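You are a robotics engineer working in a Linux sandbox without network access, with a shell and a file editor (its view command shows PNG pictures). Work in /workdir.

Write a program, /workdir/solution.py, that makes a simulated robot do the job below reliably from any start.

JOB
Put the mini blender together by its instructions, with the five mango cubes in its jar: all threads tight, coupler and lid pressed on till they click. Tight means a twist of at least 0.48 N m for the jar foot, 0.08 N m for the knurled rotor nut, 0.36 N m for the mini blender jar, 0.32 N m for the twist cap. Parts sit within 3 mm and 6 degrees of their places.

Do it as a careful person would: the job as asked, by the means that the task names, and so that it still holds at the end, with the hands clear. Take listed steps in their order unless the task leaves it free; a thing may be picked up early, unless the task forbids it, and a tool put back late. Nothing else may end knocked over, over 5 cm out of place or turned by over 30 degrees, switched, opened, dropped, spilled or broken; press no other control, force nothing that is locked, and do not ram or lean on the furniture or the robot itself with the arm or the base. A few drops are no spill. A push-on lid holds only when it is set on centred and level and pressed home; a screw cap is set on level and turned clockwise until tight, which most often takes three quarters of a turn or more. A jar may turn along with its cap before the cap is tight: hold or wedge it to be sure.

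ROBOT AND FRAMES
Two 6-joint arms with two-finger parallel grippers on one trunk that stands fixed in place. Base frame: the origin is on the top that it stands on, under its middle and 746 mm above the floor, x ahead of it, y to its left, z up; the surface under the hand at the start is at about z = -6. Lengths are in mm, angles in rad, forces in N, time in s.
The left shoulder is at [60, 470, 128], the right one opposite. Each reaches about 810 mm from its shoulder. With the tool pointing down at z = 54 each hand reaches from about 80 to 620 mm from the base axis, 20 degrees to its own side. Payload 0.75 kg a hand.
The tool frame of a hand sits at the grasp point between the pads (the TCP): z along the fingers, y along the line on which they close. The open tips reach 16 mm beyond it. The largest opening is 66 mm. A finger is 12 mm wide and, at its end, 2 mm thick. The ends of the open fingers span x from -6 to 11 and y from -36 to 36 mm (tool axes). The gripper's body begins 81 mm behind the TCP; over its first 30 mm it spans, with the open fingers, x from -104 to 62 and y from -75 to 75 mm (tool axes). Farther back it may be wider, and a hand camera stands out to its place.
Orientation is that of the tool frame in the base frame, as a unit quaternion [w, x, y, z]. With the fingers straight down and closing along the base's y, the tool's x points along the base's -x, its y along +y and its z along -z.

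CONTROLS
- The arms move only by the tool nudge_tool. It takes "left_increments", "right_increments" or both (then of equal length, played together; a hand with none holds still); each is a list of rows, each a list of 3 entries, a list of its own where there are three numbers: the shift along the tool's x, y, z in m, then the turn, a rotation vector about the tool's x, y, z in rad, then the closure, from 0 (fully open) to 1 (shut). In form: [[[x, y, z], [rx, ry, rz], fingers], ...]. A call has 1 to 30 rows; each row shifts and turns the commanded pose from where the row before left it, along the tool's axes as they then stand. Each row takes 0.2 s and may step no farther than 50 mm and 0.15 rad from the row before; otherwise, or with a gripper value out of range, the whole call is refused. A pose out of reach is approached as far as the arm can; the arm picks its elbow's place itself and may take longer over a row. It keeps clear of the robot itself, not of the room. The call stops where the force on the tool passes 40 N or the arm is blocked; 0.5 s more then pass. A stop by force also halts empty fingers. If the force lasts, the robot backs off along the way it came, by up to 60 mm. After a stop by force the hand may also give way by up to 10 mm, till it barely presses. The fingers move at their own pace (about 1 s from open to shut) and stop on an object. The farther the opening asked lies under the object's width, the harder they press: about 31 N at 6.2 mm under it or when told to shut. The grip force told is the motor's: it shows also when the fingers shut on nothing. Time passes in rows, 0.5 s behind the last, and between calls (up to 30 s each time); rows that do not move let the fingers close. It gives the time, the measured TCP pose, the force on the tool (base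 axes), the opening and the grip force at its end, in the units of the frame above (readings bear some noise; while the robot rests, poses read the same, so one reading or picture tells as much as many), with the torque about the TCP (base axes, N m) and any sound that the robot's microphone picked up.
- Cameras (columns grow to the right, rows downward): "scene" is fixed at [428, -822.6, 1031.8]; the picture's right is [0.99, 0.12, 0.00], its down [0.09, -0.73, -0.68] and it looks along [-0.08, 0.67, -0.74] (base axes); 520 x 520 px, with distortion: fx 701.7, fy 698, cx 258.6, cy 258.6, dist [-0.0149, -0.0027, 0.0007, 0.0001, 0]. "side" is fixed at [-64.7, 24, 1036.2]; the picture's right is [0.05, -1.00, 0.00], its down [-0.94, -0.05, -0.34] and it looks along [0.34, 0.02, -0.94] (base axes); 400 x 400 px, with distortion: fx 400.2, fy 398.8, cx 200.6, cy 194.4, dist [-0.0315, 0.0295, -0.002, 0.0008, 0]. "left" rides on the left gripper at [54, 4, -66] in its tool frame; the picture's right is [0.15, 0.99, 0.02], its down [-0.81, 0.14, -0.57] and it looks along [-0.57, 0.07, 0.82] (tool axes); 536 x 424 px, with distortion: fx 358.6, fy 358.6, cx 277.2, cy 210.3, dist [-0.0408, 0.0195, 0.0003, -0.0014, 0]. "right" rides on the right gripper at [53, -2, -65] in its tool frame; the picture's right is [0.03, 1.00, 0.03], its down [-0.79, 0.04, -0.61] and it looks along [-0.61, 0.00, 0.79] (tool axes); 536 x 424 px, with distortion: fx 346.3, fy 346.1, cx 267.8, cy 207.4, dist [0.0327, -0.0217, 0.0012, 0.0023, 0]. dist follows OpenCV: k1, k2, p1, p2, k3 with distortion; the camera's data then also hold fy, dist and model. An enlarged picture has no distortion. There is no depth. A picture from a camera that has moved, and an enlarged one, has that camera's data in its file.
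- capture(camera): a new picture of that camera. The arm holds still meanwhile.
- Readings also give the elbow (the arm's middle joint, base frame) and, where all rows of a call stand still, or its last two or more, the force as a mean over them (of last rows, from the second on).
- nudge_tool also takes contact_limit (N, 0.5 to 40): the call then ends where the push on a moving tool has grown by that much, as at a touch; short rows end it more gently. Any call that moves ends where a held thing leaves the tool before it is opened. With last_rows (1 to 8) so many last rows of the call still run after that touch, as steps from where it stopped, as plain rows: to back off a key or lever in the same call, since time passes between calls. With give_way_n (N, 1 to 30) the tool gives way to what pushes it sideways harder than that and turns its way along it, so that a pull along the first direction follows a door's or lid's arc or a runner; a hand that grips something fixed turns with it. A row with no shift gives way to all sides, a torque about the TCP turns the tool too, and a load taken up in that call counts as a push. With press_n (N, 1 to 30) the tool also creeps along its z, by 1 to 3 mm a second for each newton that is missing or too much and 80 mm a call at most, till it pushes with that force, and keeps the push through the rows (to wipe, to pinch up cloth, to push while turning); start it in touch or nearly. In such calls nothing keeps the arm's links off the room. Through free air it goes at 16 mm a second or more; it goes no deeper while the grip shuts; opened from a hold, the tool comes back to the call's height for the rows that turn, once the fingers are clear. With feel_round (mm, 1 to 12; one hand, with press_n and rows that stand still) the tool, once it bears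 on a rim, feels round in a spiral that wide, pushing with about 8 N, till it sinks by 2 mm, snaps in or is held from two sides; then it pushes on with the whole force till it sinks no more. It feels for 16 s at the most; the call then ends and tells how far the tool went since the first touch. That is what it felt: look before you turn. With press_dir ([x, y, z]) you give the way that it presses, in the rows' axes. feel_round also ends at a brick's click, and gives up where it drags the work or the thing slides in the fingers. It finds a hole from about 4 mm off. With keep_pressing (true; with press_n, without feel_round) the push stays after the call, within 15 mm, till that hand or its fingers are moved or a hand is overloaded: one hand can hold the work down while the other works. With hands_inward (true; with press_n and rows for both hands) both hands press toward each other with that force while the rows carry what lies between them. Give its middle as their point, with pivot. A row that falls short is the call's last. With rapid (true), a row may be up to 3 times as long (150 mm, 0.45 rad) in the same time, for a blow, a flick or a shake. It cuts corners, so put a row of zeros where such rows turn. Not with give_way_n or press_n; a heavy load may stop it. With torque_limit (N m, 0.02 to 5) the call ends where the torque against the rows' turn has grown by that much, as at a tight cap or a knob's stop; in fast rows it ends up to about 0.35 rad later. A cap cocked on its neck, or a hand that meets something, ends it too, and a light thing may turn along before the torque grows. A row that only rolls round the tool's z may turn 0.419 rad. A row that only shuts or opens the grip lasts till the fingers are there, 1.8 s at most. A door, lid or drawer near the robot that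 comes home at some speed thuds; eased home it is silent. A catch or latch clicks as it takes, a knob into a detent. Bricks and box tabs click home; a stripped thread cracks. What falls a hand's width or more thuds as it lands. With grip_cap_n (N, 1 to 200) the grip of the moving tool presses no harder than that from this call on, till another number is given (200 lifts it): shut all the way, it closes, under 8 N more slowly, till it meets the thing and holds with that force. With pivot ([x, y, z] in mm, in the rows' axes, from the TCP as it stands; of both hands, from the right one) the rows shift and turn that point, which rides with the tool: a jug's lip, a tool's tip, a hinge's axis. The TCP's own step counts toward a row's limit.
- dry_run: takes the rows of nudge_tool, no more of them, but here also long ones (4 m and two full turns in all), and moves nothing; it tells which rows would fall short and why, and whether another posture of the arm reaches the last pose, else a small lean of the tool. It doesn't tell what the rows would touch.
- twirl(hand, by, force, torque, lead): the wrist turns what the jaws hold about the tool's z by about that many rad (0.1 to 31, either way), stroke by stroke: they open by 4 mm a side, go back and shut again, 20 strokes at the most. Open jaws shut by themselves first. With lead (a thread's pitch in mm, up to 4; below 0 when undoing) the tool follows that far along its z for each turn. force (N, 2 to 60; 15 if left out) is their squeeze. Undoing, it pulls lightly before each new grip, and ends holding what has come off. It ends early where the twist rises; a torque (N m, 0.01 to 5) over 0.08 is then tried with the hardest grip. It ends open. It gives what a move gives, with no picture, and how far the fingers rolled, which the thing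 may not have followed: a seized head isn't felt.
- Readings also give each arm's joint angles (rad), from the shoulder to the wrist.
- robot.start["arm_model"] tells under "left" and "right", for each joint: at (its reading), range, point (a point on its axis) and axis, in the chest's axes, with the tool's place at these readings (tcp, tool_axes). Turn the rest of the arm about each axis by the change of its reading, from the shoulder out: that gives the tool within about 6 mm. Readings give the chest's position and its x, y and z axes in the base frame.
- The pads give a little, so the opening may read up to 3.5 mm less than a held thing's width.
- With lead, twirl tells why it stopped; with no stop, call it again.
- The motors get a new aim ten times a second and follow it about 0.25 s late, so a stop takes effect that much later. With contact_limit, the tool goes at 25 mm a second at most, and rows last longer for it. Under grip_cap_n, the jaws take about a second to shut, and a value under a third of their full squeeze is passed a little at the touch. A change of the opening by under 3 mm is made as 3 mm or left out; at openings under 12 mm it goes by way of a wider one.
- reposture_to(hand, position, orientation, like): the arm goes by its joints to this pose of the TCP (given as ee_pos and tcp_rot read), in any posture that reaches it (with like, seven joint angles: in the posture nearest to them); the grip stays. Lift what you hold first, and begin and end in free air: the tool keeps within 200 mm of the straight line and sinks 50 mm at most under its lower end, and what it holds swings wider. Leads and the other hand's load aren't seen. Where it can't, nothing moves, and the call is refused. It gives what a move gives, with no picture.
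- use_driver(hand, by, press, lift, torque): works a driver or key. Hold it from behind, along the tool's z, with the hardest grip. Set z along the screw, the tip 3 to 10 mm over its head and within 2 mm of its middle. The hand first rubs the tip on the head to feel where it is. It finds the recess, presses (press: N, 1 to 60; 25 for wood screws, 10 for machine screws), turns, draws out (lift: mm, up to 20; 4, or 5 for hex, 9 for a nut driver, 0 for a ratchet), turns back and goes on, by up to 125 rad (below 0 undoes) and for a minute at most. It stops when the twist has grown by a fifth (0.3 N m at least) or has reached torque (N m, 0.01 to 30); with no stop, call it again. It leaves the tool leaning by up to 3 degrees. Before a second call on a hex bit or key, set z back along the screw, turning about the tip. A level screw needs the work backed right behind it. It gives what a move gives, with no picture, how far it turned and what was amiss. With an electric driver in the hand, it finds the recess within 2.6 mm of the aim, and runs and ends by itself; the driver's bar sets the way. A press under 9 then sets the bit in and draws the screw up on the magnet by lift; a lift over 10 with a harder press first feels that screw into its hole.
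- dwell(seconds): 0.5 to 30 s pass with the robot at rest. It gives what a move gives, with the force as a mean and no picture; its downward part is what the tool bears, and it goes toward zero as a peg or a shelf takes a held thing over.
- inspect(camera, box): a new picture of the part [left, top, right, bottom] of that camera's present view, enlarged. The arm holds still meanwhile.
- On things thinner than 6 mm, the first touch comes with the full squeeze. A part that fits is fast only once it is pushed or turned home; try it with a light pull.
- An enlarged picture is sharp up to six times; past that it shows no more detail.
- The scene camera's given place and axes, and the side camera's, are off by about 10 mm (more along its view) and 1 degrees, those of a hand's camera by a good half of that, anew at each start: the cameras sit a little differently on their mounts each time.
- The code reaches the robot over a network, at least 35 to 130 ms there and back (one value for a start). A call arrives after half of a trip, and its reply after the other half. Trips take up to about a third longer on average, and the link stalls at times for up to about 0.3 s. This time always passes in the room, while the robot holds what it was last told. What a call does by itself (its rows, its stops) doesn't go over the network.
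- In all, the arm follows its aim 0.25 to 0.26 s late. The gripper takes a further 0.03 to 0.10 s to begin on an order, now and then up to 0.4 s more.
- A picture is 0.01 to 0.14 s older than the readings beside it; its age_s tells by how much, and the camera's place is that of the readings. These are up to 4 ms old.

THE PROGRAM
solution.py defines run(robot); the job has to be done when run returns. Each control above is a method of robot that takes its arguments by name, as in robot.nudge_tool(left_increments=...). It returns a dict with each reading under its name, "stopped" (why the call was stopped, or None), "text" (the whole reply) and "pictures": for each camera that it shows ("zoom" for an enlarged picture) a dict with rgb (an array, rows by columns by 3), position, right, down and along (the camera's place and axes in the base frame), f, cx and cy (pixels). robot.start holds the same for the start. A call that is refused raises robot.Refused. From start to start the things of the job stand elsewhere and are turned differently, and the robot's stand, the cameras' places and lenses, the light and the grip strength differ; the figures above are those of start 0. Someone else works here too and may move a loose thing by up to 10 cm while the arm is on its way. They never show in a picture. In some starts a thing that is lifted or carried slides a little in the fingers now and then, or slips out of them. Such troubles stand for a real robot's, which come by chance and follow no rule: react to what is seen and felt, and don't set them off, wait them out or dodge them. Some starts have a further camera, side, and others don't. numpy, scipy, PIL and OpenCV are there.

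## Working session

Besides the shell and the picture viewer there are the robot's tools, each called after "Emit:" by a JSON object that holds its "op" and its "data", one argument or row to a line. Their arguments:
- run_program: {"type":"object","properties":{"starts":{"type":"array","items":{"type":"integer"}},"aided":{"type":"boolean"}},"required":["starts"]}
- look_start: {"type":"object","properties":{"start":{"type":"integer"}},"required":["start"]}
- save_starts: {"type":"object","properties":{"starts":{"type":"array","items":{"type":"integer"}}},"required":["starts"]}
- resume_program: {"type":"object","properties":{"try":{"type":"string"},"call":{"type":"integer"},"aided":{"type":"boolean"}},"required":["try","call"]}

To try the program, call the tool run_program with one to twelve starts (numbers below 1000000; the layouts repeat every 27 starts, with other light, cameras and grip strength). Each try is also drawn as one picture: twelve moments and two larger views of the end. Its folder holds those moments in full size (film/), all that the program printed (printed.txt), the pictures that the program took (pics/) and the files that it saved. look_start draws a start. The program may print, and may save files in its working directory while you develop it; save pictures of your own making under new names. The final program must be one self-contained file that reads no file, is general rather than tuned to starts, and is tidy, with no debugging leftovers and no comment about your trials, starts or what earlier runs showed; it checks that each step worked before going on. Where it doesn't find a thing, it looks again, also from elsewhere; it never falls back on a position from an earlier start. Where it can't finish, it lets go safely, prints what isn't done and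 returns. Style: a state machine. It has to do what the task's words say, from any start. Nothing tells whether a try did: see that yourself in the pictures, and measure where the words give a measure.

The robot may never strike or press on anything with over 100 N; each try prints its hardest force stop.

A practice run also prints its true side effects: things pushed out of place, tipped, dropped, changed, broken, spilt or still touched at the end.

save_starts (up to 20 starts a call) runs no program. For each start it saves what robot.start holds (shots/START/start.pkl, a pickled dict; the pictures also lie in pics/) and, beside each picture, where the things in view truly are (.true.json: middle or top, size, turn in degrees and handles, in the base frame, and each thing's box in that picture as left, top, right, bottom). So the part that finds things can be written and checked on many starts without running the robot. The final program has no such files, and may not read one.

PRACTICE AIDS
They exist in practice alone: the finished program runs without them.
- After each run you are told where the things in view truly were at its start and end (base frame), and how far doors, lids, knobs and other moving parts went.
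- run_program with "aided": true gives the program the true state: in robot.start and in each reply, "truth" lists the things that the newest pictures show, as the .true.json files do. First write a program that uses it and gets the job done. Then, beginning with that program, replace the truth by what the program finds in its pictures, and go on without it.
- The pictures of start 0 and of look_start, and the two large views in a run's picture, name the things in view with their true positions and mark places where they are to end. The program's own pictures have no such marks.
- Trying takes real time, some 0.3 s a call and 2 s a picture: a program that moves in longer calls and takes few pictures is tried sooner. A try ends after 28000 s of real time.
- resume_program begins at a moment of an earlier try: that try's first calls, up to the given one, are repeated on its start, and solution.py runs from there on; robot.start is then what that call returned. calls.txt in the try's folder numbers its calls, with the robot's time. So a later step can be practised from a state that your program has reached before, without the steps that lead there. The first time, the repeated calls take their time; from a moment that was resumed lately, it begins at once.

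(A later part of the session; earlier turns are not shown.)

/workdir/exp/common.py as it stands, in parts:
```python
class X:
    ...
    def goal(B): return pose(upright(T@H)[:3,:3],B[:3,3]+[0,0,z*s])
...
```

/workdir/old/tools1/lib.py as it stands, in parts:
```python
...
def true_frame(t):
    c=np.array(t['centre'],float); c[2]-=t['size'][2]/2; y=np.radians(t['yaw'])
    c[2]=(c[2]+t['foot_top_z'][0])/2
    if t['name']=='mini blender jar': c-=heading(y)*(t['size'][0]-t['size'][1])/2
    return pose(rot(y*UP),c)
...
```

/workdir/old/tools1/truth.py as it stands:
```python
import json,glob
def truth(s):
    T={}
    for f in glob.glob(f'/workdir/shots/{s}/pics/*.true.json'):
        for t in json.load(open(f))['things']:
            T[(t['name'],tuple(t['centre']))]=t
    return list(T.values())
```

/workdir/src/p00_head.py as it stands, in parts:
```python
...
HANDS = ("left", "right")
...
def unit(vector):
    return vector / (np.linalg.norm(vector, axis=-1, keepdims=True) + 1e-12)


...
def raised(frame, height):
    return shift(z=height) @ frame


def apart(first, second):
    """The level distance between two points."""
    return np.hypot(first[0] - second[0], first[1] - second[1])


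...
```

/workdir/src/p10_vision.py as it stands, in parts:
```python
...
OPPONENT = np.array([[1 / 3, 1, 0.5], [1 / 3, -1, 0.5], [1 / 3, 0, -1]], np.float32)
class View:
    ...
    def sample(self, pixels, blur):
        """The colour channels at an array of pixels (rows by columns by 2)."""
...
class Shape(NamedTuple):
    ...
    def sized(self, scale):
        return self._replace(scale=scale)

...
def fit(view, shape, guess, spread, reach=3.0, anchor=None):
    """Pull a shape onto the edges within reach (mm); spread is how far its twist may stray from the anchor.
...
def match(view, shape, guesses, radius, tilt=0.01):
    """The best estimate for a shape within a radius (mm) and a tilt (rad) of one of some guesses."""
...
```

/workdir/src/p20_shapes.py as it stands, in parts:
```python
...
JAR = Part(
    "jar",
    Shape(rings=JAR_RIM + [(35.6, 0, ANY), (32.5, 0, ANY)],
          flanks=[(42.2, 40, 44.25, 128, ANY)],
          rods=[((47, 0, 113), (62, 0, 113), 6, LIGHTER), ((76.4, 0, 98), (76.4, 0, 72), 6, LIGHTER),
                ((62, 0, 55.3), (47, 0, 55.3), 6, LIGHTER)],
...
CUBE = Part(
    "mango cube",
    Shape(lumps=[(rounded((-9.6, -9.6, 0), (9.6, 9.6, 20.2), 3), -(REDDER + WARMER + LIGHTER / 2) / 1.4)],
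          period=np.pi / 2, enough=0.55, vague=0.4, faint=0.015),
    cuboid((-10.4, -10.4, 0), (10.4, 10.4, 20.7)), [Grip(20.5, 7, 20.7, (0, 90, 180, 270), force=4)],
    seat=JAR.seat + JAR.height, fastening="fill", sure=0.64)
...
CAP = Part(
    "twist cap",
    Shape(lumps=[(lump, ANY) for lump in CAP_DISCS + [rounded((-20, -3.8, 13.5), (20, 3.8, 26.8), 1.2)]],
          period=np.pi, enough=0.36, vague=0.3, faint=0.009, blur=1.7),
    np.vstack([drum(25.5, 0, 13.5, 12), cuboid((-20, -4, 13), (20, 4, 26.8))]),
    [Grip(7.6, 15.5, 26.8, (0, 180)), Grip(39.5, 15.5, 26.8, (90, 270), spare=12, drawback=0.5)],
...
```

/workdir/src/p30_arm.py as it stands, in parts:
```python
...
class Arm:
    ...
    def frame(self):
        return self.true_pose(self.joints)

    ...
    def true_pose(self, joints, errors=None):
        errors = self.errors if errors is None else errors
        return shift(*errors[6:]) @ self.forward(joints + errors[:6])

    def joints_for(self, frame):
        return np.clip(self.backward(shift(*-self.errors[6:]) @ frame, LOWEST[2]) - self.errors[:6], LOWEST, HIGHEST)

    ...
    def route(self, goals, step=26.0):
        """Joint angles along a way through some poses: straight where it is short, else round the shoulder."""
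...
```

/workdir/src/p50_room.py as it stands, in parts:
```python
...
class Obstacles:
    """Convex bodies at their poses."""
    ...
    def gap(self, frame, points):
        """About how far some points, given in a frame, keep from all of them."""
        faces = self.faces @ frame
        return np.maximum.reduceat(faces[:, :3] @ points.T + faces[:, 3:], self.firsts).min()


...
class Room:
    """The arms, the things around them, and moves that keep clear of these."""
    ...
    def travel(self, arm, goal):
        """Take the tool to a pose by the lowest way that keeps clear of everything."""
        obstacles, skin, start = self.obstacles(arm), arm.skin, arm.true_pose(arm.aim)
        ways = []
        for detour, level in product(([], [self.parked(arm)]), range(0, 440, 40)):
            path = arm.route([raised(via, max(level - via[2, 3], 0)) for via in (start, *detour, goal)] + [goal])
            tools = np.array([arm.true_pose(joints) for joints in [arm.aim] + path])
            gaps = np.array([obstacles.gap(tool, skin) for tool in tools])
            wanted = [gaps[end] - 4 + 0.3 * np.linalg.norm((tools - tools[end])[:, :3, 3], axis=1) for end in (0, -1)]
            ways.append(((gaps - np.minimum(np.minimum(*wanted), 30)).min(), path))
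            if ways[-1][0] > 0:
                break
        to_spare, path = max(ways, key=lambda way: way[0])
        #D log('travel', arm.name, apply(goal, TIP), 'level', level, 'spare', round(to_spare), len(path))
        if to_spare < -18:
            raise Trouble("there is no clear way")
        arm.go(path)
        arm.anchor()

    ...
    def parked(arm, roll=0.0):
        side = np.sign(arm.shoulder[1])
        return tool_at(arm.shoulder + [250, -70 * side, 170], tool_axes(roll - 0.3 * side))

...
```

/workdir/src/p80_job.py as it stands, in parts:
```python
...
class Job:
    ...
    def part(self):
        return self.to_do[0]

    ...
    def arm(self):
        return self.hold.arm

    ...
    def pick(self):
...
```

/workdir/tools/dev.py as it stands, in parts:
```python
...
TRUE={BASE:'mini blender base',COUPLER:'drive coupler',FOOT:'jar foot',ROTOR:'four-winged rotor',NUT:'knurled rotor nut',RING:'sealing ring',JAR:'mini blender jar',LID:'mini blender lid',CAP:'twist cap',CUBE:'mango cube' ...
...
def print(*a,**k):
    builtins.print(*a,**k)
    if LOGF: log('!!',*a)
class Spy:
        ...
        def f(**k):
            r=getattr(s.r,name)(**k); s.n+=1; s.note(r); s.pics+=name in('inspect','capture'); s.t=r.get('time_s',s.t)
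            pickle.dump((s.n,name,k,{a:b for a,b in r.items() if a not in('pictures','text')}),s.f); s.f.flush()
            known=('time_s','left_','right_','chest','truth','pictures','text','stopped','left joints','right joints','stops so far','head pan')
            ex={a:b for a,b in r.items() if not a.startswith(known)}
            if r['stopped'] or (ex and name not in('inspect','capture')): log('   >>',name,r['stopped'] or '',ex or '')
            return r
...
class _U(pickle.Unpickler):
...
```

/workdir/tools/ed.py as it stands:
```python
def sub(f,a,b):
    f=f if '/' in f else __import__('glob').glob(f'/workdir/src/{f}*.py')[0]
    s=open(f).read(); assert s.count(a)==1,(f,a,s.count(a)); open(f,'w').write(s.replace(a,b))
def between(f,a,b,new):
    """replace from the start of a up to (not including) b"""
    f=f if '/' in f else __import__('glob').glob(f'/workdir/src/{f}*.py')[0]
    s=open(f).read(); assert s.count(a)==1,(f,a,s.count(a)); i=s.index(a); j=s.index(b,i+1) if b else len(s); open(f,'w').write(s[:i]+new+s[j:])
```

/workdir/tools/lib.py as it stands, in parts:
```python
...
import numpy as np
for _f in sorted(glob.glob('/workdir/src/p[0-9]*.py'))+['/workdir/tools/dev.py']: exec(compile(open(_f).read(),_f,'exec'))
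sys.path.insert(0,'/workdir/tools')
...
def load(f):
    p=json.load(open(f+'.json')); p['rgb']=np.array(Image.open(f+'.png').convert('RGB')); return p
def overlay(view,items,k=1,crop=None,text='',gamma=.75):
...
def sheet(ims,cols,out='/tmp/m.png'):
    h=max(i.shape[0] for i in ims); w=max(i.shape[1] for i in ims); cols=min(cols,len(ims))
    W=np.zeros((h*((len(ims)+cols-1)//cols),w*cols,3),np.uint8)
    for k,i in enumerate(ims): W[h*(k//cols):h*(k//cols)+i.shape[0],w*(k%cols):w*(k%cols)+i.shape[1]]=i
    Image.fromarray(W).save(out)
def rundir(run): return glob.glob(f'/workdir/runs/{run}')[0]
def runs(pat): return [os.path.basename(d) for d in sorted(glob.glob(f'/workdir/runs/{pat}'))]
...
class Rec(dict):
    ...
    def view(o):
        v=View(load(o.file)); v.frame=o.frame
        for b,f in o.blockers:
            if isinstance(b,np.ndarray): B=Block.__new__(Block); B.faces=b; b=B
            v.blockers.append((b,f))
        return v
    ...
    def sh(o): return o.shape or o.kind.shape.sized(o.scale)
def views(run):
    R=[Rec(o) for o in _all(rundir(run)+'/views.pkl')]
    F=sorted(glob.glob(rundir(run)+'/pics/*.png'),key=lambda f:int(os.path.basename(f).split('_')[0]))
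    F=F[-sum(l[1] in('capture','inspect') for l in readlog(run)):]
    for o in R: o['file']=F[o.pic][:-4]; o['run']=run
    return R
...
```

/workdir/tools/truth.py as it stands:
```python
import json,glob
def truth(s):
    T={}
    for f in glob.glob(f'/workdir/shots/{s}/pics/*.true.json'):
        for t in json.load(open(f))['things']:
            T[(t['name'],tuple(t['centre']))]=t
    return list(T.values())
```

View /tmp/m.png

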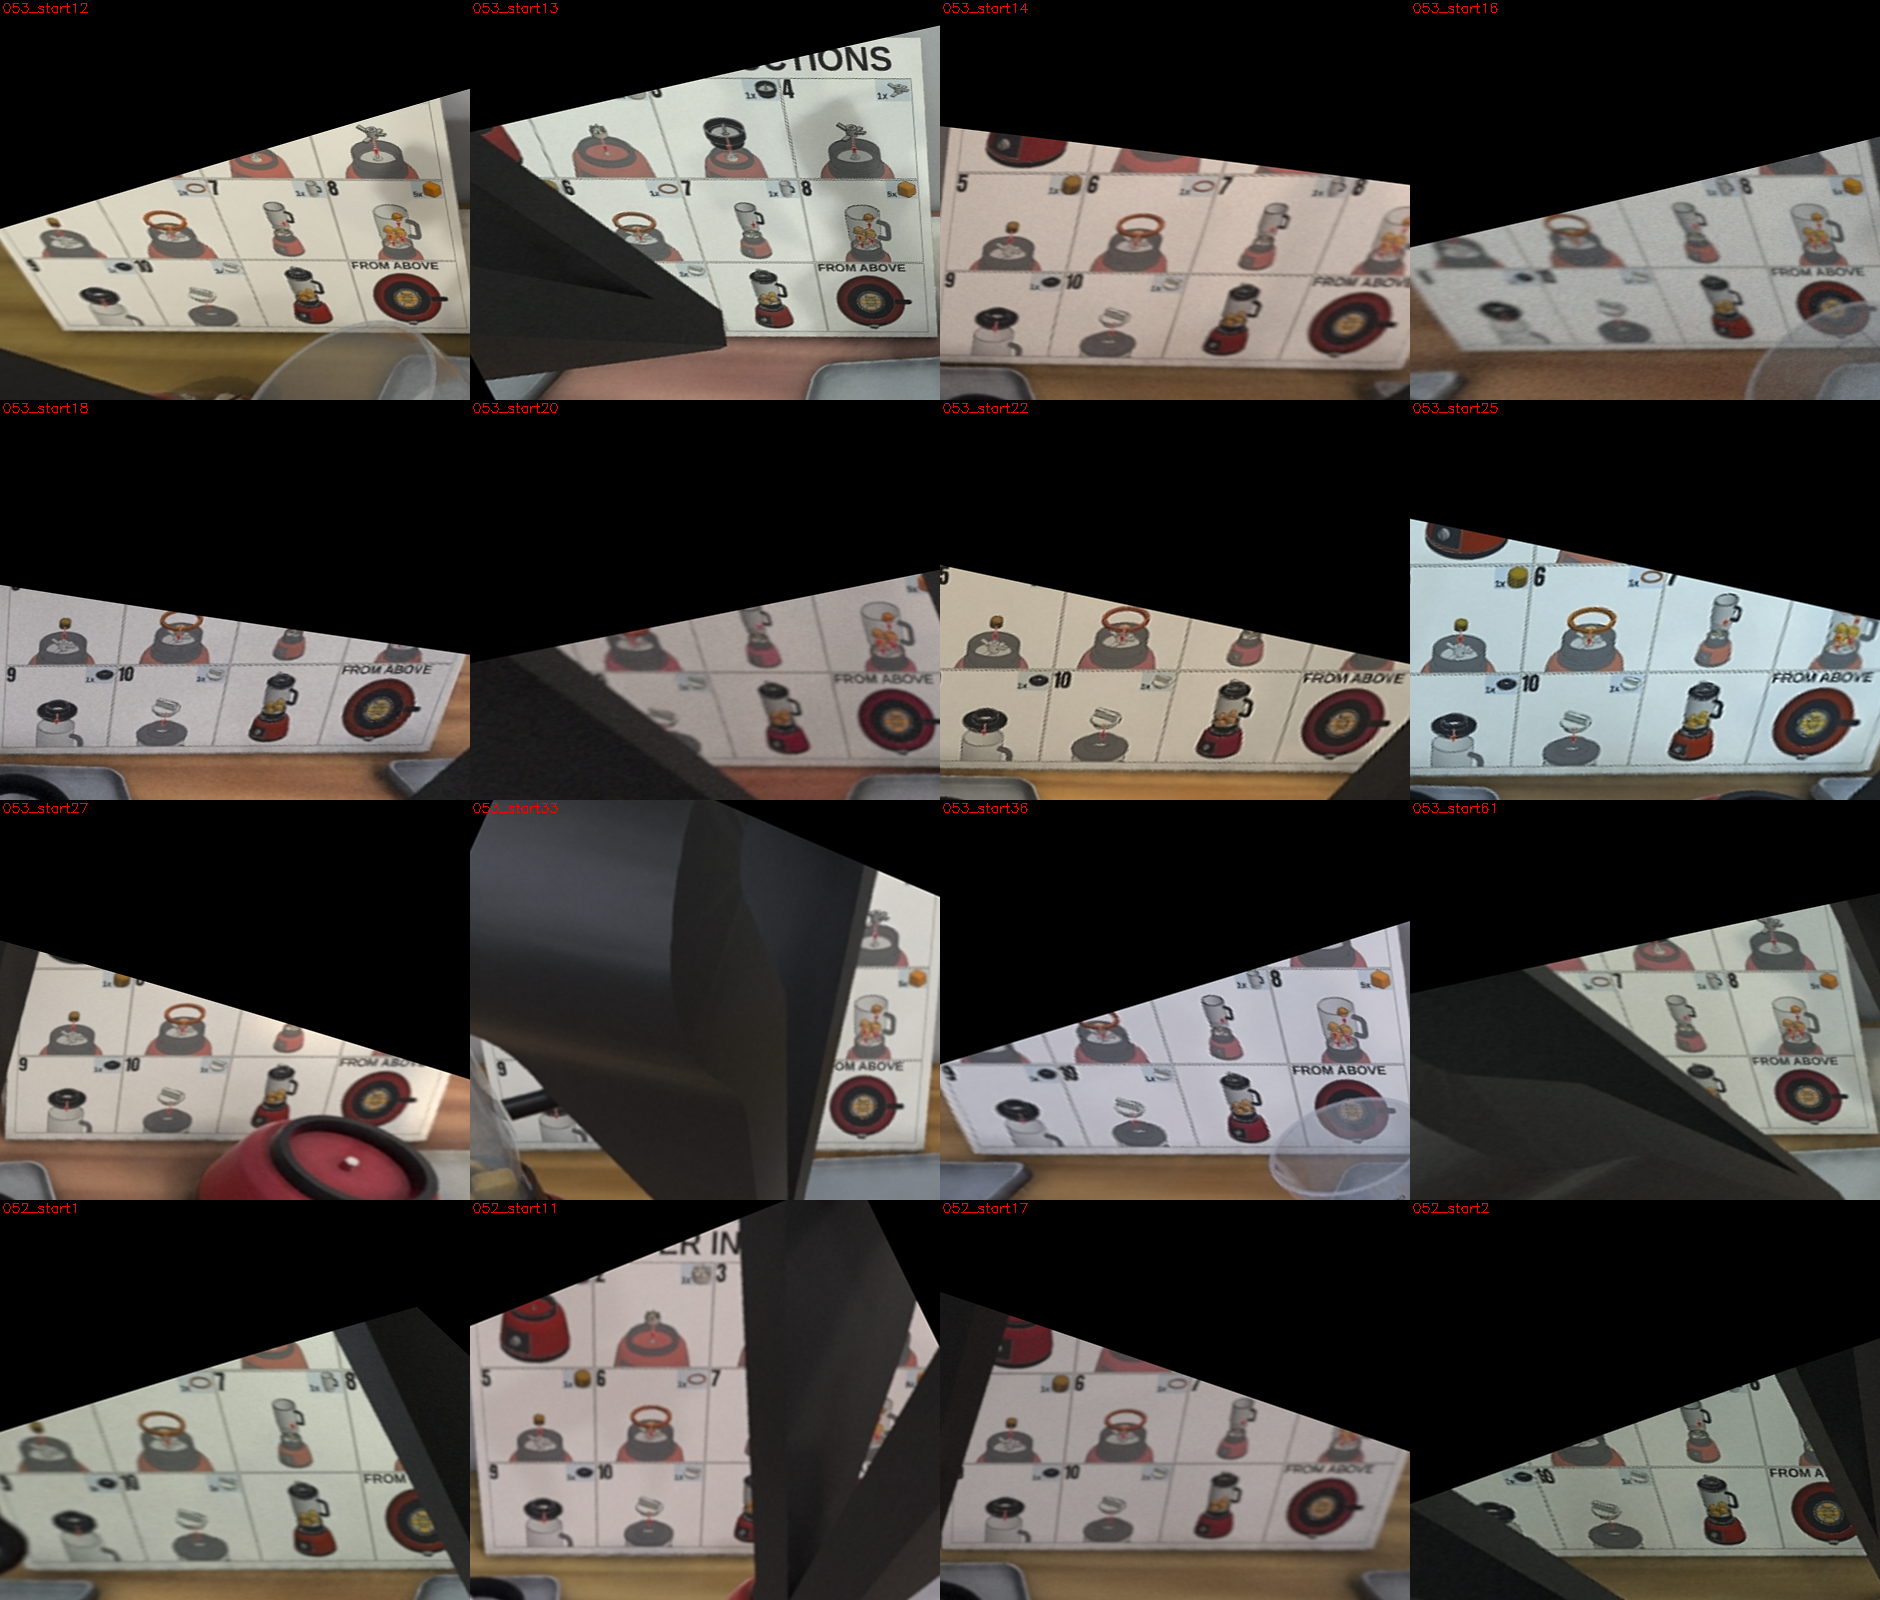

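```bash
cd /workdir; cat > tools/margins.py <<'E'
# margins.py runpattern: lowest supports per kind and state, and the tightest ways
exec(open('/workdir/tools/lib.py').read())
import collections
D=collections.defaultdict(list)
for r in runs(sys.argv[1]+'*'):
    for o in views(r):
        if o.kind=='scan' or o.args[0]==8 and o.args[2] or not o.found.support: continue
        what={7:'take',14:'locate',20:'seat'}.get(o.args[0],'measure' if o.state not in('calibrate','take_stock') else 'survey')
        D[(o.kind.name if o.kind else 'stack<'+o.part.name,what,o.sh.enough)].append((round(o.found.support,2),r[9:],o.n))
for k,v in sorted(D.items()):
    v.sort()
    if v[0][0]<k[2]+.12: print(k,len(v),'p10',v[len(v)//10][0],' '.join(f'{a}@{b}:{c}' for a,b,c in v[:4]))
E
python3 tools/margins.py 053; grep "spare -" runs/053*/dev.txt | sed -E 's/ +/ /g; s/runs.053_//; s/.dev.txt//' | awk '{print $(NF-1), $0}' | sort -n | head -14
```

```text
('coupler', 'measure', 0.55) 106 p10 0.74 0.66@18:95 0.67@20:86 0.7@20:88 0.7@61:101
('jar', 'measure', 0.35) 162 p10 0.52 0.36@20:482 0.41@16:586 0.46@61:626 0.47@27:715
('jar', 'take', 0.35) 38 p10 0.49 0.36@27:666 0.48@14:500 0.48@27:720 0.49@14:549
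('mango cube', 'locate', 0.55) 126 p10 0.71 0.61@61:731 0.63@25:649 0.65@18:736 0.66@22:770
('mango cube', 'measure', 0.55) 120 p10 0.65 0.35@22:784 0.44@13:734 0.57@13:707 0.57@16:773
('mango cube', 'take', 0.55) 62 p10 0.69 0.65@22:724 0.67@13:698 0.68@61:637 0.69@18:742
('rotor', 'locate', 0.55) 34 p10 0.38 0.1@16:239 0.11@16:241 0.11@16:243 0.38@36:220
('rotor', 'take', 0.55) 14 p10 0.51 0.14@16:237 0.51@36:216 0.82@20:196 0.87@12:244
('rotor nut', 'locate', 0.55) 27 p10 0.78 0.4@33:272 0.44@33:270 0.78@20:236 0.81@14:263
('rotor nut', 'measure', 0.55) 290 p10 0.8 0.63@27:580 0.72@22:406 0.74@33:387 0.74@61:427
('rotor nut', 'take', 0.55) 101 p10 0.75 0.62@12:422 0.65@12:381 0.67@12:442 0.69@12:464
('sealing ring', 'locate', 0.55) 24 p10 0.71 0.65@36:467 0.66@36:465 0.71@27:585 0.72@14:460
('sealing ring', 'measure', 0.55) 80 p10 0.68 0.57@20:458 0.62@22:563 0.66@14:489 0.67@27:611
('sealing ring', 'take', 0.55) 12 p10 0.7 0.64@20:436 0.7@16:536 0.71@25:462 0.72@14:464
('stack<jar', 'measure', 0.42) 139 p10 0.54 0.49@16:585 0.49@18:579 0.49@33:522 0.5@16:591
('stack<jar foot', 'measure', 0.42) 103 p10 0.81 0.32@20:144 0.35@16:181 0.51@25:152 0.7@22:237
('stack<lid', 'measure', 0.42) 58 p10 0.57 0.25@36:745 0.34@25:729 0.36@12:805 0.53@27:923
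('stack<mango cube', 'measure', 0.42) 120 p10 0.53 0.44@14:715 0.46@14:689 0.47@14:665 0.47@16:800
('stack<mango cube', 'seat', 0.42) 62 p10 0.55 0.51@20:680 0.51@20:757 0.51@20:789 0.53@27:822
('stack<twist cap', 'measure', 0.42) 108 p10 0.73 0.53@27:1055 0.57@16:956 0.64@14:839 0.66@14:852
('twist cap', 'locate', 0.36) 70 p10 0.31 0.21@33:1043 0.23@33:964 0.23@33:1045 0.27@33:1206
('twist cap', 'take', 0.36) 30 p10 0.44 0.43@33:784 0.43@33:1293 0.44@33:802 0.44@33:887
-18 start13:[827] travel right [320.36 19.51 295.72] level 400 spare -18 36
-14 start61:[816] travel right [304.34 -6.07 279.4 ] level 400 spare -14 41
-13 start61:[808] travel right [ 211.64 -157.93 46.69] level 400 spare -13 53
-12 start36:[727] travel right [345.12 -22.88 285.16] level 400 spare -12 46
-11 start12:[782] travel right [286.46 -18.51 289.84] level 400 spare -11 37
-11 start18:[804] travel right [313.96 59.12 270.08] level 400 spare -11 63
-11 start27:[1193] travel left [310.2 400. 298. ] level 400 spare -11 17
-8 start18:[575] travel right [351.55 19.7 259.23] level 400 spare -8 23
-6 start13:[510] travel right [347. -20.32 263.27] level 400 spare -6 27
-6 start27:[1122] travel left [310.2 400. 298. ] level 400 spare -6 21
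-5 start27:[1144] travel left [310.2 400. 298. ] level 400 spare -5 20
-5 start61:[142] travel left [273.22 23.02 140.46] level 400 spare -5 49
-4 start22:[171] travel left [301.72 41.61 143.98] level 400 spare -4 29
-4 start27:[1099] travel left [310.2 400. 298. ] level 400 spare -4 30
```

```bash
cd /workdir && cat > tools/way.py <<'E'
# way.py run call: which obstacle limits the first travel after a checkpoint
exec(open('/workdir/tools/lib.py').read())
class Stop(Exception): pass
def travel(self,arm,goal):
    bodies=[*self.bodies(),self.floor,*self.other[arm].bodies()]
    names=['side','side','trunk','turret','turret','leaflet']+[p.name for p in self.built]+['loose '+t.part.name for t in self.loose]+['floor']+['other hand']*6
    skin,start=arm.skin,arm.true_pose(arm.aim); print(' start',start[:3,3],arm.aim,'goal',goal[:3,3],arm.joints_for(goal),'other',self.other[arm].frame[:3,3])
    for detour,level in product(([],[self.parked(arm)]),(0,200,280,320,360,400)):
        path=arm.route([raised(via,max(level-via[2,3],0)) for via in (start,*detour,goal)]+[goal])
        tools=np.array([arm.true_pose(j) for j in [arm.aim]+path])
        G=np.array([[Obstacles([b]).gap(t,skin) for b in bodies] for t in tools]); gaps=G.min(1)
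        wanted=[gaps[e]-4+.3*np.linalg.norm((tools-tools[e])[:,:3,3],axis=1) for e in(0,-1)]
        s=gaps-np.minimum(np.minimum(*wanted),30); k=s.argmin()
        print('  ',len(detour),level,'spare',round(s[k]),'gap',round(gaps[k]),names[G[k].argmin()],f'{k}/{len(path)}',tools[k][:3,3].round(),'ends',gaps[[0,-1]].round())
    raise Stop
Room.travel=travel
for a in sys.argv[1:]:
    r,n=a.split(':'); n=max(c for c in (int(os.path.basename(f)[:-4]) for f in glob.glob(rundir(r)+'/ck/*')) if c<=int(n))
    job,state=_U(open(f'{rundir(r)}/ck/{n}.pkl','rb')).load(); print(r,n,job.part.name,state)
    try: getattr(job,state)()
    except Stop: pass
E
python3 tools/way.py 053_start13:827 053_start61:816 053_start18:575 053_start27:1193 053_start61:142
```

```text
053_start13 827 twist cap place
 start [ 467.43 -279.88   63.2 ] [ 0.64 -1.15  1.84 -0.94  0.67  1.61] goal [323.57  12.81 310.4 ] [ 0.83 -0.85  0.48  0.68  1.62 -1.08] other [233.07 214.9  426.08]
   0 0 spare -40 gap -10 jar 23/30 [400. -40. 253.] ends [15. 22.]
   0 200 spare -26 gap 4 lid 27/31 [364. -20. 293.] ends [15. 22.]
   0 280 spare -18 gap 7 leaflet 2/32 [ 467. -280.  111.] ends [15. 22.]
   0 320 spare -20 gap 6 leaflet 2/33 [ 467. -280.  115.] ends [15. 22.]
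   0 360 spare -20 gap 5 leaflet 2/36 [ 467. -280.  113.] ends [15. 22.]
   0 400 spare -20 gap 6 leaflet 2/35 [ 467. -280.  115.] ends [15. 22.]
   1 0 spare -20 gap 7 leaflet 3/35 [ 472. -320.  103.] ends [15. 22.]
   1 200 spare -18 gap 7 leaflet 2/36 [ 467. -280.  109.] ends [15. 22.]
   1 280 spare -18 gap 7 leaflet 2/37 [ 467. -280.  111.] ends [15. 22.]
   1 320 spare -20 gap 6 leaflet 2/39 [ 467. -280.  115.] ends [15. 22.]
   1 360 spare -20 gap 5 leaflet 2/42 [ 467. -280.  113.] ends [15. 22.]
   1 400 spare -20 gap 6 leaflet 2/41 [ 467. -280.  115.] ends [15. 22.]
053_start61 816 lid place
 start [ 220.48 -163.33   60.07] [ 1.26 -1.21  1.79 -0.39  1.16  2.04] goal [304.55  -7.24 295.8 ] [ 1.01 -0.81  0.35  0.15  1.86 -0.65] other [228.32 195.87 422.31]
   0 0 spare -95 gap -65 jar 19/30 [283. -28. 209.] ends [16. 25.]
   0 200 spare -64 gap -34 jar 19/35 [254. -74. 243.] ends [16. 25.]
   0 280 spare -22 gap 8 jar 23/37 [256. -73. 288.] ends [16. 25.]
   0 320 spare -14 gap 16 jar 3/38 [ 220. -163.  138.] ends [16. 25.]
   0 360 spare -14 gap 16 jar 3/41 [ 220. -163.  135.] ends [16. 25.]
   0 400 spare -17 gap 13 jar 4/44 [ 224. -157.  151.] ends [16. 25.]
   1 0 spare -17 gap 13 jar 4/39 [ 264. -191.  104.] ends [16. 25.]
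   1 200 spare -14 gap 16 jar 3/44 [ 220. -163.  130.] ends [16. 25.]
   1 280 spare -14 gap 16 jar 3/46 [ 220. -163.  133.] ends [16. 25.]
   1 320 spare -14 gap 16 jar 3/46 [ 220. -163.  138.] ends [16. 25.]
   1 360 spare -14 gap 16 jar 3/49 [ 220. -163.  135.] ends [16. 25.]
   1 400 spare -17 gap 13 jar 4/51 [ 224. -157.  151.] ends [16. 25.]
053_start18 575 jar place
 start [ 425.07 -156.34  154.1 ] [ 0.88 -0.9   1.01 -0.43  1.56 -1.34] goal [343.6   14.06 272.48] [ 1.11 -0.81  0.46 -0.22  1.59 -2.65] other [344.23 256.91 227.58]
   0 0 spare -39 gap -9 jar foot 10/15 [381. -35. 233.] ends [ 3. 14.]
   0 200 spare -25 gap 5 jar foot 10/16 [388. -54. 241.] ends [ 3. 14.]
   0 280 spare -16 gap -1 leaflet 3/21 [ 425. -156.  208.] ends [ 3. 14.]
   0 320 spare -13 gap 4 leaflet 3/23 [ 422. -160.  212.] ends [ 3. 14.]
   0 360 spare -8 gap 5 leaflet 2/23 [ 420. -162.  199.] ends [ 3. 14.]
   0 400 spare -12 gap 3 leaflet 2/24 [ 418. -166.  204.] ends [ 3. 14.]
   1 0 spare -34 gap -4 leaflet 5/45 [ 417. -253.  207.] ends [ 3. 14.]
   1 200 spare -22 gap 3 leaflet 5/48 [ 423. -212.  221.] ends [ 3. 14.]
   1 280 spare -16 gap -1 leaflet 3/56 [ 425. -156.  208.] ends [ 3. 14.]
   1 320 spare -13 gap 4 leaflet 3/58 [ 422. -160.  212.] ends [ 3. 14.]
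   1 360 spare -8 gap 5 leaflet 2/60 [ 420. -162.  199.] ends [ 3. 14.]
   1 400 spare -12 gap 3 leaflet 2/61 [ 418. -166.  204.] ends [ 3. 14.]
053_start27 1193 twist cap review
 start [375.81  51.47 321.81] [-1.25 -0.81  0.56  1.02  1.77 -1.37] goal [313.83 398.88 314.  ] [-0.27 -1.66  1.39  0.    1.88  0.03] other [302.25 -78.67 401.13]
   0 0 spare 3 gap 33 lid 2/16 [402. 106. 321.] ends [ 18. 103.]
   0 200 spare 3 gap 33 lid 2/16 [402. 106. 321.] ends [ 18. 103.]
   0 280 spare 3 gap 33 lid 2/16 [402. 106. 321.] ends [ 18. 103.]
   0 320 spare 4 gap 18 other hand 0/17 [376.  51. 322.] ends [ 18. 103.]
   0 360 spare -11 gap 13 other hand 3/20 [375.  55. 357.] ends [ 18. 103.]
   0 400 spare -13 gap 14 other hand 2/22 [371.  66. 362.] ends [ 18. 103.]
   1 0 spare 3 gap 33 lid 2/16 [402. 106. 321.] ends [ 18. 103.]
   1 200 spare 3 gap 33 lid 2/16 [402. 106. 321.] ends [ 18. 103.]
   1 280 spare 3 gap 33 lid 2/16 [402. 106. 321.] ends [ 18. 103.]
   1 320 spare 4 gap 18 other hand 0/17 [376.  51. 322.] ends [ 18. 103.]
   1 360 spare -11 gap 13 other hand 3/20 [375.  55. 357.] ends [ 18. 103.]
   1 400 spare -13 gap 14 other hand 2/22 [371.  66. 362.] ends [ 18. 103.]
053_start61 142 jar foot place
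 start [409.79 153.87  67.52] [-0.73 -0.9   1.25 -0.06  1.23  2.4 ] goal [275.91  25.66 156.47] [-1.11 -0.88  0.91 -0.06  1.55 -1.91] other [ 148.43 -150.32  267.91]
   0 0 spare -47 gap -17 base 23/48 [355.  84. 110.] ends [16. 24.]
   0 200 spare -10 gap 15 leaflet 2/56 [410. 154. 112.] ends [16. 24.]
   0 280 spare -9 gap 17 leaflet 2/64 [410. 154. 115.] ends [16. 24.]
   0 320 spare -9 gap 16 leaflet 2/66 [408. 155. 112.] ends [16. 24.]
   0 360 spare -6 gap 21 leaflet 2/66 [406. 158. 116.] ends [16. 24.]
   0 400 spare -5 gap 21 leaflet 2/68 [405. 159. 115.] ends [16. 24.]
   1 0 spare -5 gap 23 leaflet 4/49 [415. 191. 104.] ends [16. 24.]
   1 200 spare -10 gap 15 leaflet 2/57 [410. 154. 112.] ends [16. 24.]
   1 280 spare -9 gap 17 leaflet 2/65 [410. 154. 115.] ends [16. 24.]
   1 320 spare -9 gap 16 leaflet 2/67 [408. 155. 112.] ends [16. 24.]
   1 360 spare -6 gap 21 leaflet 2/67 [406. 158. 116.] ends [16. 24.]
   1 400 spare -5 gap 21 leaflet 2/69 [405. 159. 115.] ends [16. 24.]
```

```bash
cd /workdir && cat > /tmp/e.py <<'E'
exec(open('/workdir/tools/ed.py').read())
sub('p50','.min(), path))','.min(), gaps, path))')
sub('p50','to_spare, path = max','_, gaps, path = max')
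sub('p50',"round(to_spare), len(path))","round(_), 'gap', round(gaps.min()), len(path))")
sub('p50','if to_spare < -18:','if gaps.min() < min(gaps[0], gaps[-1], 10) - 10:')
E
python3 /tmp/e.py; grep "hint rotor nut" runs/053_start33/dev.txt; cat > tools/pick.py <<'E'
# pick.py size cols run:call ... : overlays of single looks
exec(open('/workdir/tools/lib.py').read())
size=int(sys.argv[1]); ims=[]
for a in sys.argv[3:]:
    r,n=a.split(':')
    for o in views(r):
        if o.n==int(n):
            im=overlay(o.view,[(p.shape.sized(o.scale),f) for _,p,f in o.hints] if o.kind=='scan' else [(o.sh,o.found.frame)],k=2)
            im=cv2.resize(im,None,fx=size/im.shape[1],fy=size/im.shape[1],interpolation=cv2.INTER_AREA)
            cv2.putText(im,f"{a} {o.hand} {getattr(o.kind,'name',o.kind)} {o.found.support if o.found else 0:.2f}",(2,12),0,.45,(255,0,0)); ims.append(im)
sheet(ims,int(sys.argv[2]))
E
python3 tools/pick.py 560 3 053_start27:666 053_start20:482 053_start33:270 053_start33:272 053_start14:715 053_start20:458
```

```text
[53] hint rotor nut 0.81 0.89 at [280.2 328.9  -1.9] off [ 4.2 -4.1  1.3]
[275] hint rotor nut 0.62 0.96 at [368.1 285.6  -1.1] off [ 5.1 -4.4  2.2]
```

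View /tmp/m.png

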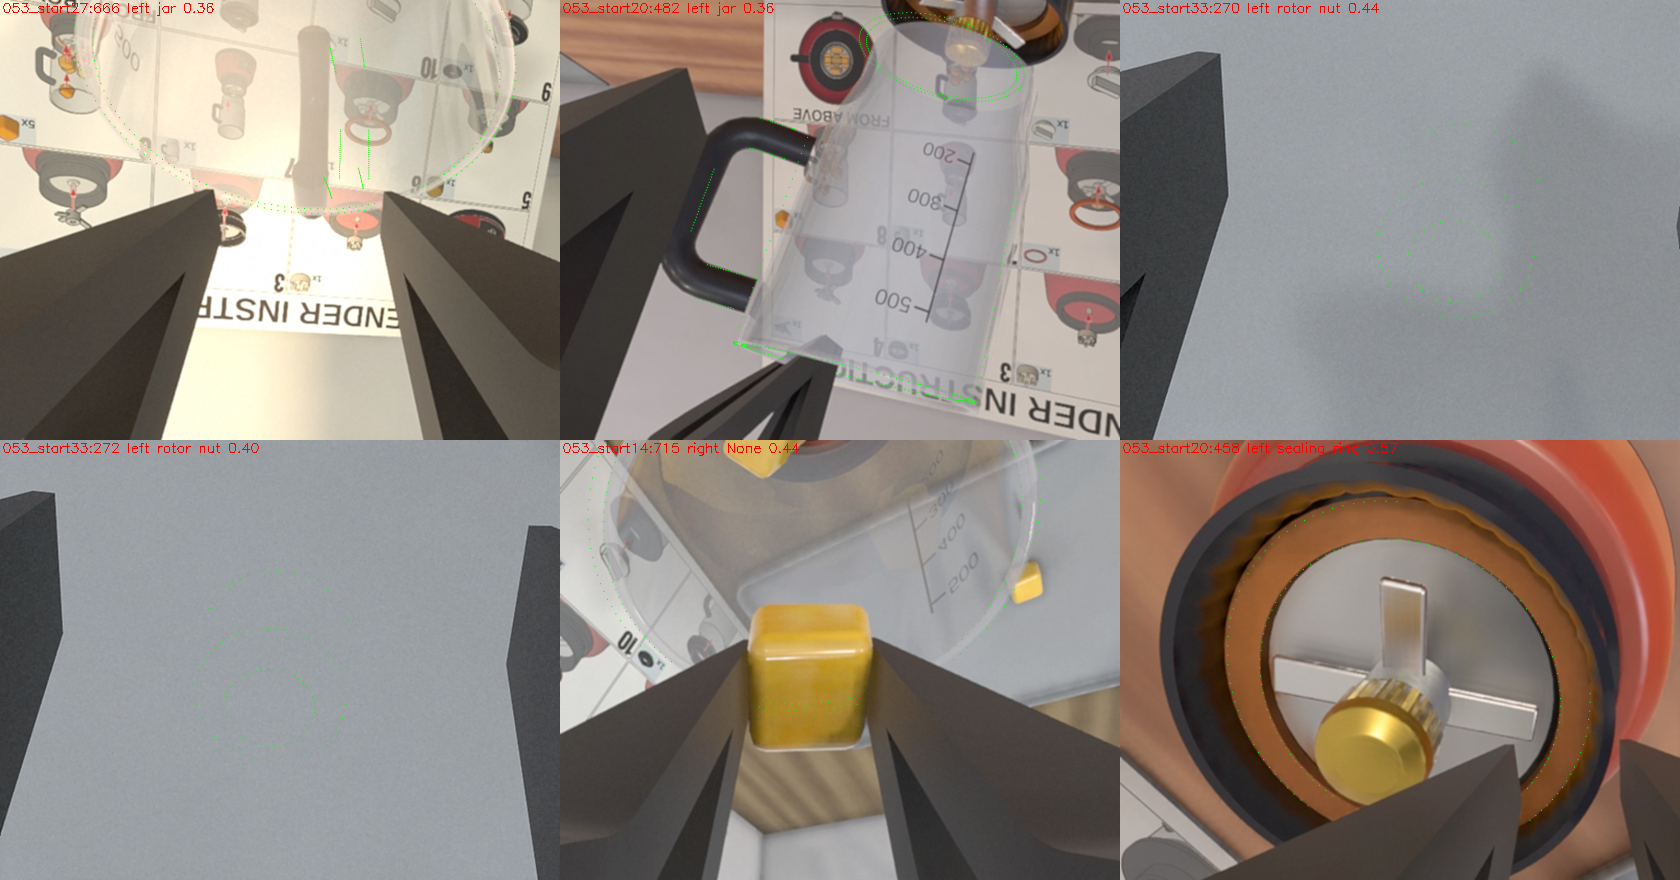

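```bash
cd /workdir && cat > /tmp/a.py <<'E'
exec(open('/workdir/tools/lib.py').read())
out=[]
for r in runs('05[123]*'):
    V=[o for o in views(r) if o.kind!='scan' and o.args[0]==14]
    for hand in HANDS:
        g=[]
        for o in [o for o in V if o.hand==hand][:8]:
            c=cv2.GaussianBlur(o.view.colours,(0,0),.7); ch=np.gradient(c,axis=1)/c@OPPONENT
            g.append(np.percentile(np.linalg.norm(ch,axis=2),30))
        if g: out.append((round(np.median(g)*1000,2).item(),r[4:],hand))
print(sorted(out)[::-1][:14],sorted(out)[len(out)//2],sorted(out)[0],[o for o in out if o[1]=='start33'])
E
python3 /tmp/a.py
```

```text
[(6.360000133514404, 'start51', 'left'), (5.659999847412109, 'start21', 'left'), (5.650000095367432, 'start13', 'left'), (5.579999923706055, 'start18', 'left'), (5.519999980926514, 'start16', 'right'), (5.510000228881836, 'start17', 'right'), (5.260000228881836, 'start36', 'left'), (5.21999979019165, 'start8', 'left'), (5.210000038146973, 'start46', 'left'), (5.199999809265137, 'start0', 'left'), (5.179999828338623, 'start8', 'left'), (5.139999866485596, 'start17', 'right'), (5.059999942779541, 'start12', 'left'), (4.889999866485596, 'start9', 'right')] (3.0999999046325684, 'start30', 'left') (1.7899999618530273, 'start36', 'right') [(4.849999904632568, 'start33', 'left'), (2.119999885559082, 'start33', 'right')]
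```

```bash
cd /workdir && cat > /tmp/a.py <<'E'
exec(open('/workdir/tools/lib.py').read())
import collections,random
from multiprocessing import Pool
def grain(v):
    c=cv2.GaussianBlur(v.colours,(0,0),.7); return np.percentile(np.linalg.norm(np.gradient(c,axis=1)/c@OPPONENT,axis=2),30)
VAR=[lambda s,g:s, lambda s,g:s._replace(faint=max(s.faint,2*g)), lambda s,g:s._replace(blur=max(s.blur,1.0),faint=max(s.faint,.008)), lambda s,g:s._replace(blur=max(s.blur,1.0),faint=max(s.faint,.008,2*g))]
def one(r):
    out=[]; V=[o for o in views(r) if o.kind!='scan' and o.kind not in(CUBE,CAP) and o.args[0] in(6,7,10,14) and o.found.support>o.sh.enough]; random.seed(1)
    for o in random.sample(V,70):
        v=o.view; g=grain(v)
        out.append((o.kind.name if o.kind else 'stack<'+('jar+' if JAR in o.built else 'low'),g,[fit(v,f(o.sh,g),o.found.frame,[2,2,2,.02,.02,.02],1.5)[2] for f in VAR]))
    return out
with Pool(2) as p: R=sum(p.map(one,['052_start51','053_start13','053_start18','053_start16','052_start17','053_start36','053_start27','053_start14']),[])
for k in sorted({r[0] for r in R}):
    A=np.array([r[2] for r in R if r[0]==k]); print(f'{k:14}',len(A),'min',A.min(0),'p10',np.percentile(A,10,axis=0),'med',np.median(A,0))
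for r,n in (('053_start33',270),('053_start33',272),('053_start36',216),('053_start36',220)):
    o=[o for o in views(r) if o.n==n][0]; v=o.view; g=grain(v); print(r,n,round(g,4),np.array([match(v,f(o.sh,g),[o.guess],14,.02).support for f in VAR]))
E
time python3 /tmp/a.py
```

```text
base           34 min [0.86 0.82 0.9  0.86] p10 [0.89 0.87 0.93 0.9 ] med [0.92 0.9  0.95 0.94]
coupler        27 min [0.7  0.65 0.73 0.59] p10 [0.79 0.71 0.74 0.69] med [0.84 0.81 0.83 0.77]
jar            52 min [0.36 0.36 0.42 0.42] p10 [0.51 0.47 0.5  0.5 ] med [0.65 0.6  0.69 0.65]
jar foot       43 min [0.68 0.63 0.65 0.6 ] p10 [0.72 0.68 0.7  0.67] med [0.78 0.75 0.8  0.77]
lid            43 min [0.78 0.73 0.73 0.69] p10 [0.8  0.79 0.79 0.78] med [0.87 0.85 0.85 0.83]
rotor          35 min [0.72 0.7  0.64 0.64] p10 [0.75 0.75 0.77 0.76] med [0.86 0.85 0.87 0.87]
rotor nut      75 min [0.72 0.65 0.69 0.58] p10 [0.79 0.73 0.74 0.69] med [0.86 0.85 0.83 0.81]
sealing ring   30 min [0.65 0.62 0.68 0.6 ] p10 [0.7  0.67 0.78 0.7 ] med [0.76 0.75 0.87 0.86]
stack<jar+     76 min [0.44 0.4  0.52 0.5 ] p10 [0.57 0.54 0.63 0.6 ] med [0.71 0.68 0.77 0.75]
stack<low      145 min [0.48 0.4  0.55 0.48] p10 [0.61 0.56 0.68 0.65] med [0.81 0.79 0.86 0.84]
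053_start33 270 0.0049 [0.44 0.25 0.16 0.12]
053_start33 272 0.0046 [0.4  0.24 0.12 0.1 ]
053_start36 216 0.0059 [0.49 0.24 0.23 0.14]
053_start36 220 0.0047 [0.38 0.22 0.14 0.1 ]
real	0m38.246s
user	1m10.433s
sys	0m0.683s
```

```bash
cd /workdir && cat > /tmp/a.py <<'E'
src=open('/workdir/tools/lib.py').read().replace("open(_f).read()","open(_f).read().replace('4 * shape.blur','SPAN[0]')")
SPAN=[2]; exec(src)
import collections,random
from multiprocessing import Pool
VAR=[(.5,.006,2),(1,.008,4),(1,.006,3),(.85,.006,2.5),(.85,.007,3)]
def each(f):
    out=[]
    for b,fa,sp in VAR: SPAN[0]=sp; out.append(f(b,fa))
    return out
def one(r):
    out=[]; A=[o for o in views(r) if o.kind!='scan' and o.kind not in(CUBE,CAP)]; random.seed(1)
    for o in random.sample([o for o in A if o.args[0] in(6,7,10,14) and o.found.support>o.sh.enough],60):
        v=o.view; F=each(lambda b,fa:fit(v,o.sh._replace(blur=b,faint=fa),o.found.frame,[4,4,4,.03,.03,.02],1.5))
        out.append((o.kind.name if o.kind else 'stack<'+('jar+' if JAR in o.built else 'low'),[f[2] for f in F],[np.linalg.norm(np.cross((f[0]-F[0][0])[:3,3],unit(f[0][:3,3]-v.eye))) for f in F]))
    for o in A:
        if o.args==(8,.01,True) and TRUE[o.kind] in o.truth:
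            ok=apart(true_frame(o.truth[TRUE[o.kind]])[:3,3],o.found.place)<18; v=o.view
            out.append((o.kind.name+(' HINT' if ok else ' FALSE'),each(lambda b,fa:max(fit(v,o.sh._replace(blur=b,faint=fa),o.found.frame,[8,8,8,.01,.01,.15],q)[2] for q in(1,3))),[0]*len(VAR)))
    return out
with Pool(2) as p: R=sum(p.map(one,['052_start51','052_start17']+runs('053*')),[])
for k in sorted({r[0] for r in R}):
    A=np.array([r[1] for r in R if r[0]==k]); d=np.array([r[2] for r in R if r[0]==k])
    print(f'{k:18}',len(A),*(('max',A.max(0)) if 'FALSE' in k else ('min',A.min(0))),'med',np.median(A,0),*(('d90',np.percentile(d,90,axis=0)[1:]) if d.any() else ()))
for r,n in (('053_start33',270),('053_start33',272),('053_start36',216),('053_start36',220)):
    o=[o for o in views(r) if o.n==n][0]; v=o.view; print(r,n,np.array(each(lambda b,fa:match(v,o.sh._replace(blur=b,faint=fa),[o.guess],14,.02).support)))
E
time python3 /tmp/a.py
```

```text
base               60 min [0.86 0.9  0.88 0.86 0.88] med [0.92 0.95 0.94 0.93 0.94] d90 [0.35 0.32 0.24 0.28]
coupler            42 min [0.71 0.66 0.66 0.67 0.66] med [0.85 0.83 0.83 0.82 0.81] d90 [0.07 0.07 0.06 0.06]
coupler FALSE      2 max [0.53 0.45 0.41 0.39 0.42] med [0.52 0.38 0.36 0.34 0.36]
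coupler HINT       15 min [0.89 0.88 0.88 0.87 0.87] med [0.93 0.92 0.92 0.92 0.92]
jar                77 min [0.36 0.42 0.4  0.37 0.4 ] med [0.66 0.68 0.67 0.64 0.67] d90 [0.48 0.41 0.45 0.47]
jar HINT           14 min [0.56 0.61 0.6  0.56 0.59] med [0.67 0.67 0.66 0.63 0.66]
jar foot           66 min [0.67 0.68 0.62 0.6  0.63] med [0.78 0.81 0.77 0.75 0.77] d90 [0.08 0.05 0.03 0.04]
jar foot HINT      14 min [0.69 0.72 0.73 0.7  0.72] med [0.75 0.78 0.74 0.73 0.73]
lid                63 min [0.77 0.73 0.72 0.72 0.73] med [0.89 0.86 0.85 0.84 0.85] d90 [0.06 0.03 0.02 0.03]
lid FALSE          3 max [0.34 0.35 0.32 0.29 0.3 ] med [0.29 0.29 0.26 0.23 0.26]
lid HINT           14 min [0.79 0.78 0.78 0.77 0.78] med [0.87 0.85 0.84 0.84 0.85]
rotor              41 min [0.72 0.65 0.65 0.64 0.64] med [0.85 0.86 0.83 0.81 0.82] d90 [0.27 0.32 0.19 0.19]
rotor FALSE        23 max [0.59 0.51 0.52 0.48 0.49] med [0.48 0.36 0.35 0.35 0.34]
rotor HINT         16 min [0.8  0.81 0.82 0.79 0.81] med [0.9  0.93 0.89 0.87 0.89]
rotor nut          115 min [0.72 0.69 0.68 0.68 0.68] med [0.86 0.83 0.83 0.84 0.83] d90 [0.08 0.08 0.08 0.09]
rotor nut FALSE    15 max [0.53 0.59 0.55 0.51 0.56] med [0.43 0.38 0.34 0.33 0.34]
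rotor nut HINT     15 min [0.72 0.78 0.74 0.73 0.73] med [0.88 0.87 0.83 0.83 0.86]
sealing ring       37 min [0.63 0.56 0.49 0.52 0.5 ] med [0.77 0.88 0.81 0.76 0.81] d90 [0.1  0.1  0.11 0.09]
sealing ring FALSE 2 max [0.46 0.37 0.35 0.32 0.35] med [0.36 0.31 0.29 0.26 0.29]
sealing ring HINT  15 min [0.68 0.91 0.78 0.71 0.79] med [0.77 0.95 0.89 0.81 0.89]
stack<jar+         117 min [0.48 0.53 0.49 0.45 0.48] med [0.7  0.78 0.74 0.71 0.74] d90 [0.24 0.22 0.2  0.2 ]
stack<low          222 min [0.49 0.56 0.52 0.49 0.51] med [0.81 0.86 0.83 0.8  0.83] d90 [0.11 0.07 0.05 0.07]
053_start33 270 [0.44 0.16 0.23 0.25 0.21]
053_start33 272 [0.4  0.12 0.2  0.21 0.16]
053_start36 216 [0.49 0.23 0.28 0.29 0.25]
053_start36 220 [0.38 0.14 0.19 0.18 0.16]
real	1m22.550s
user	2m20.112s
sys	0m0.858s
```

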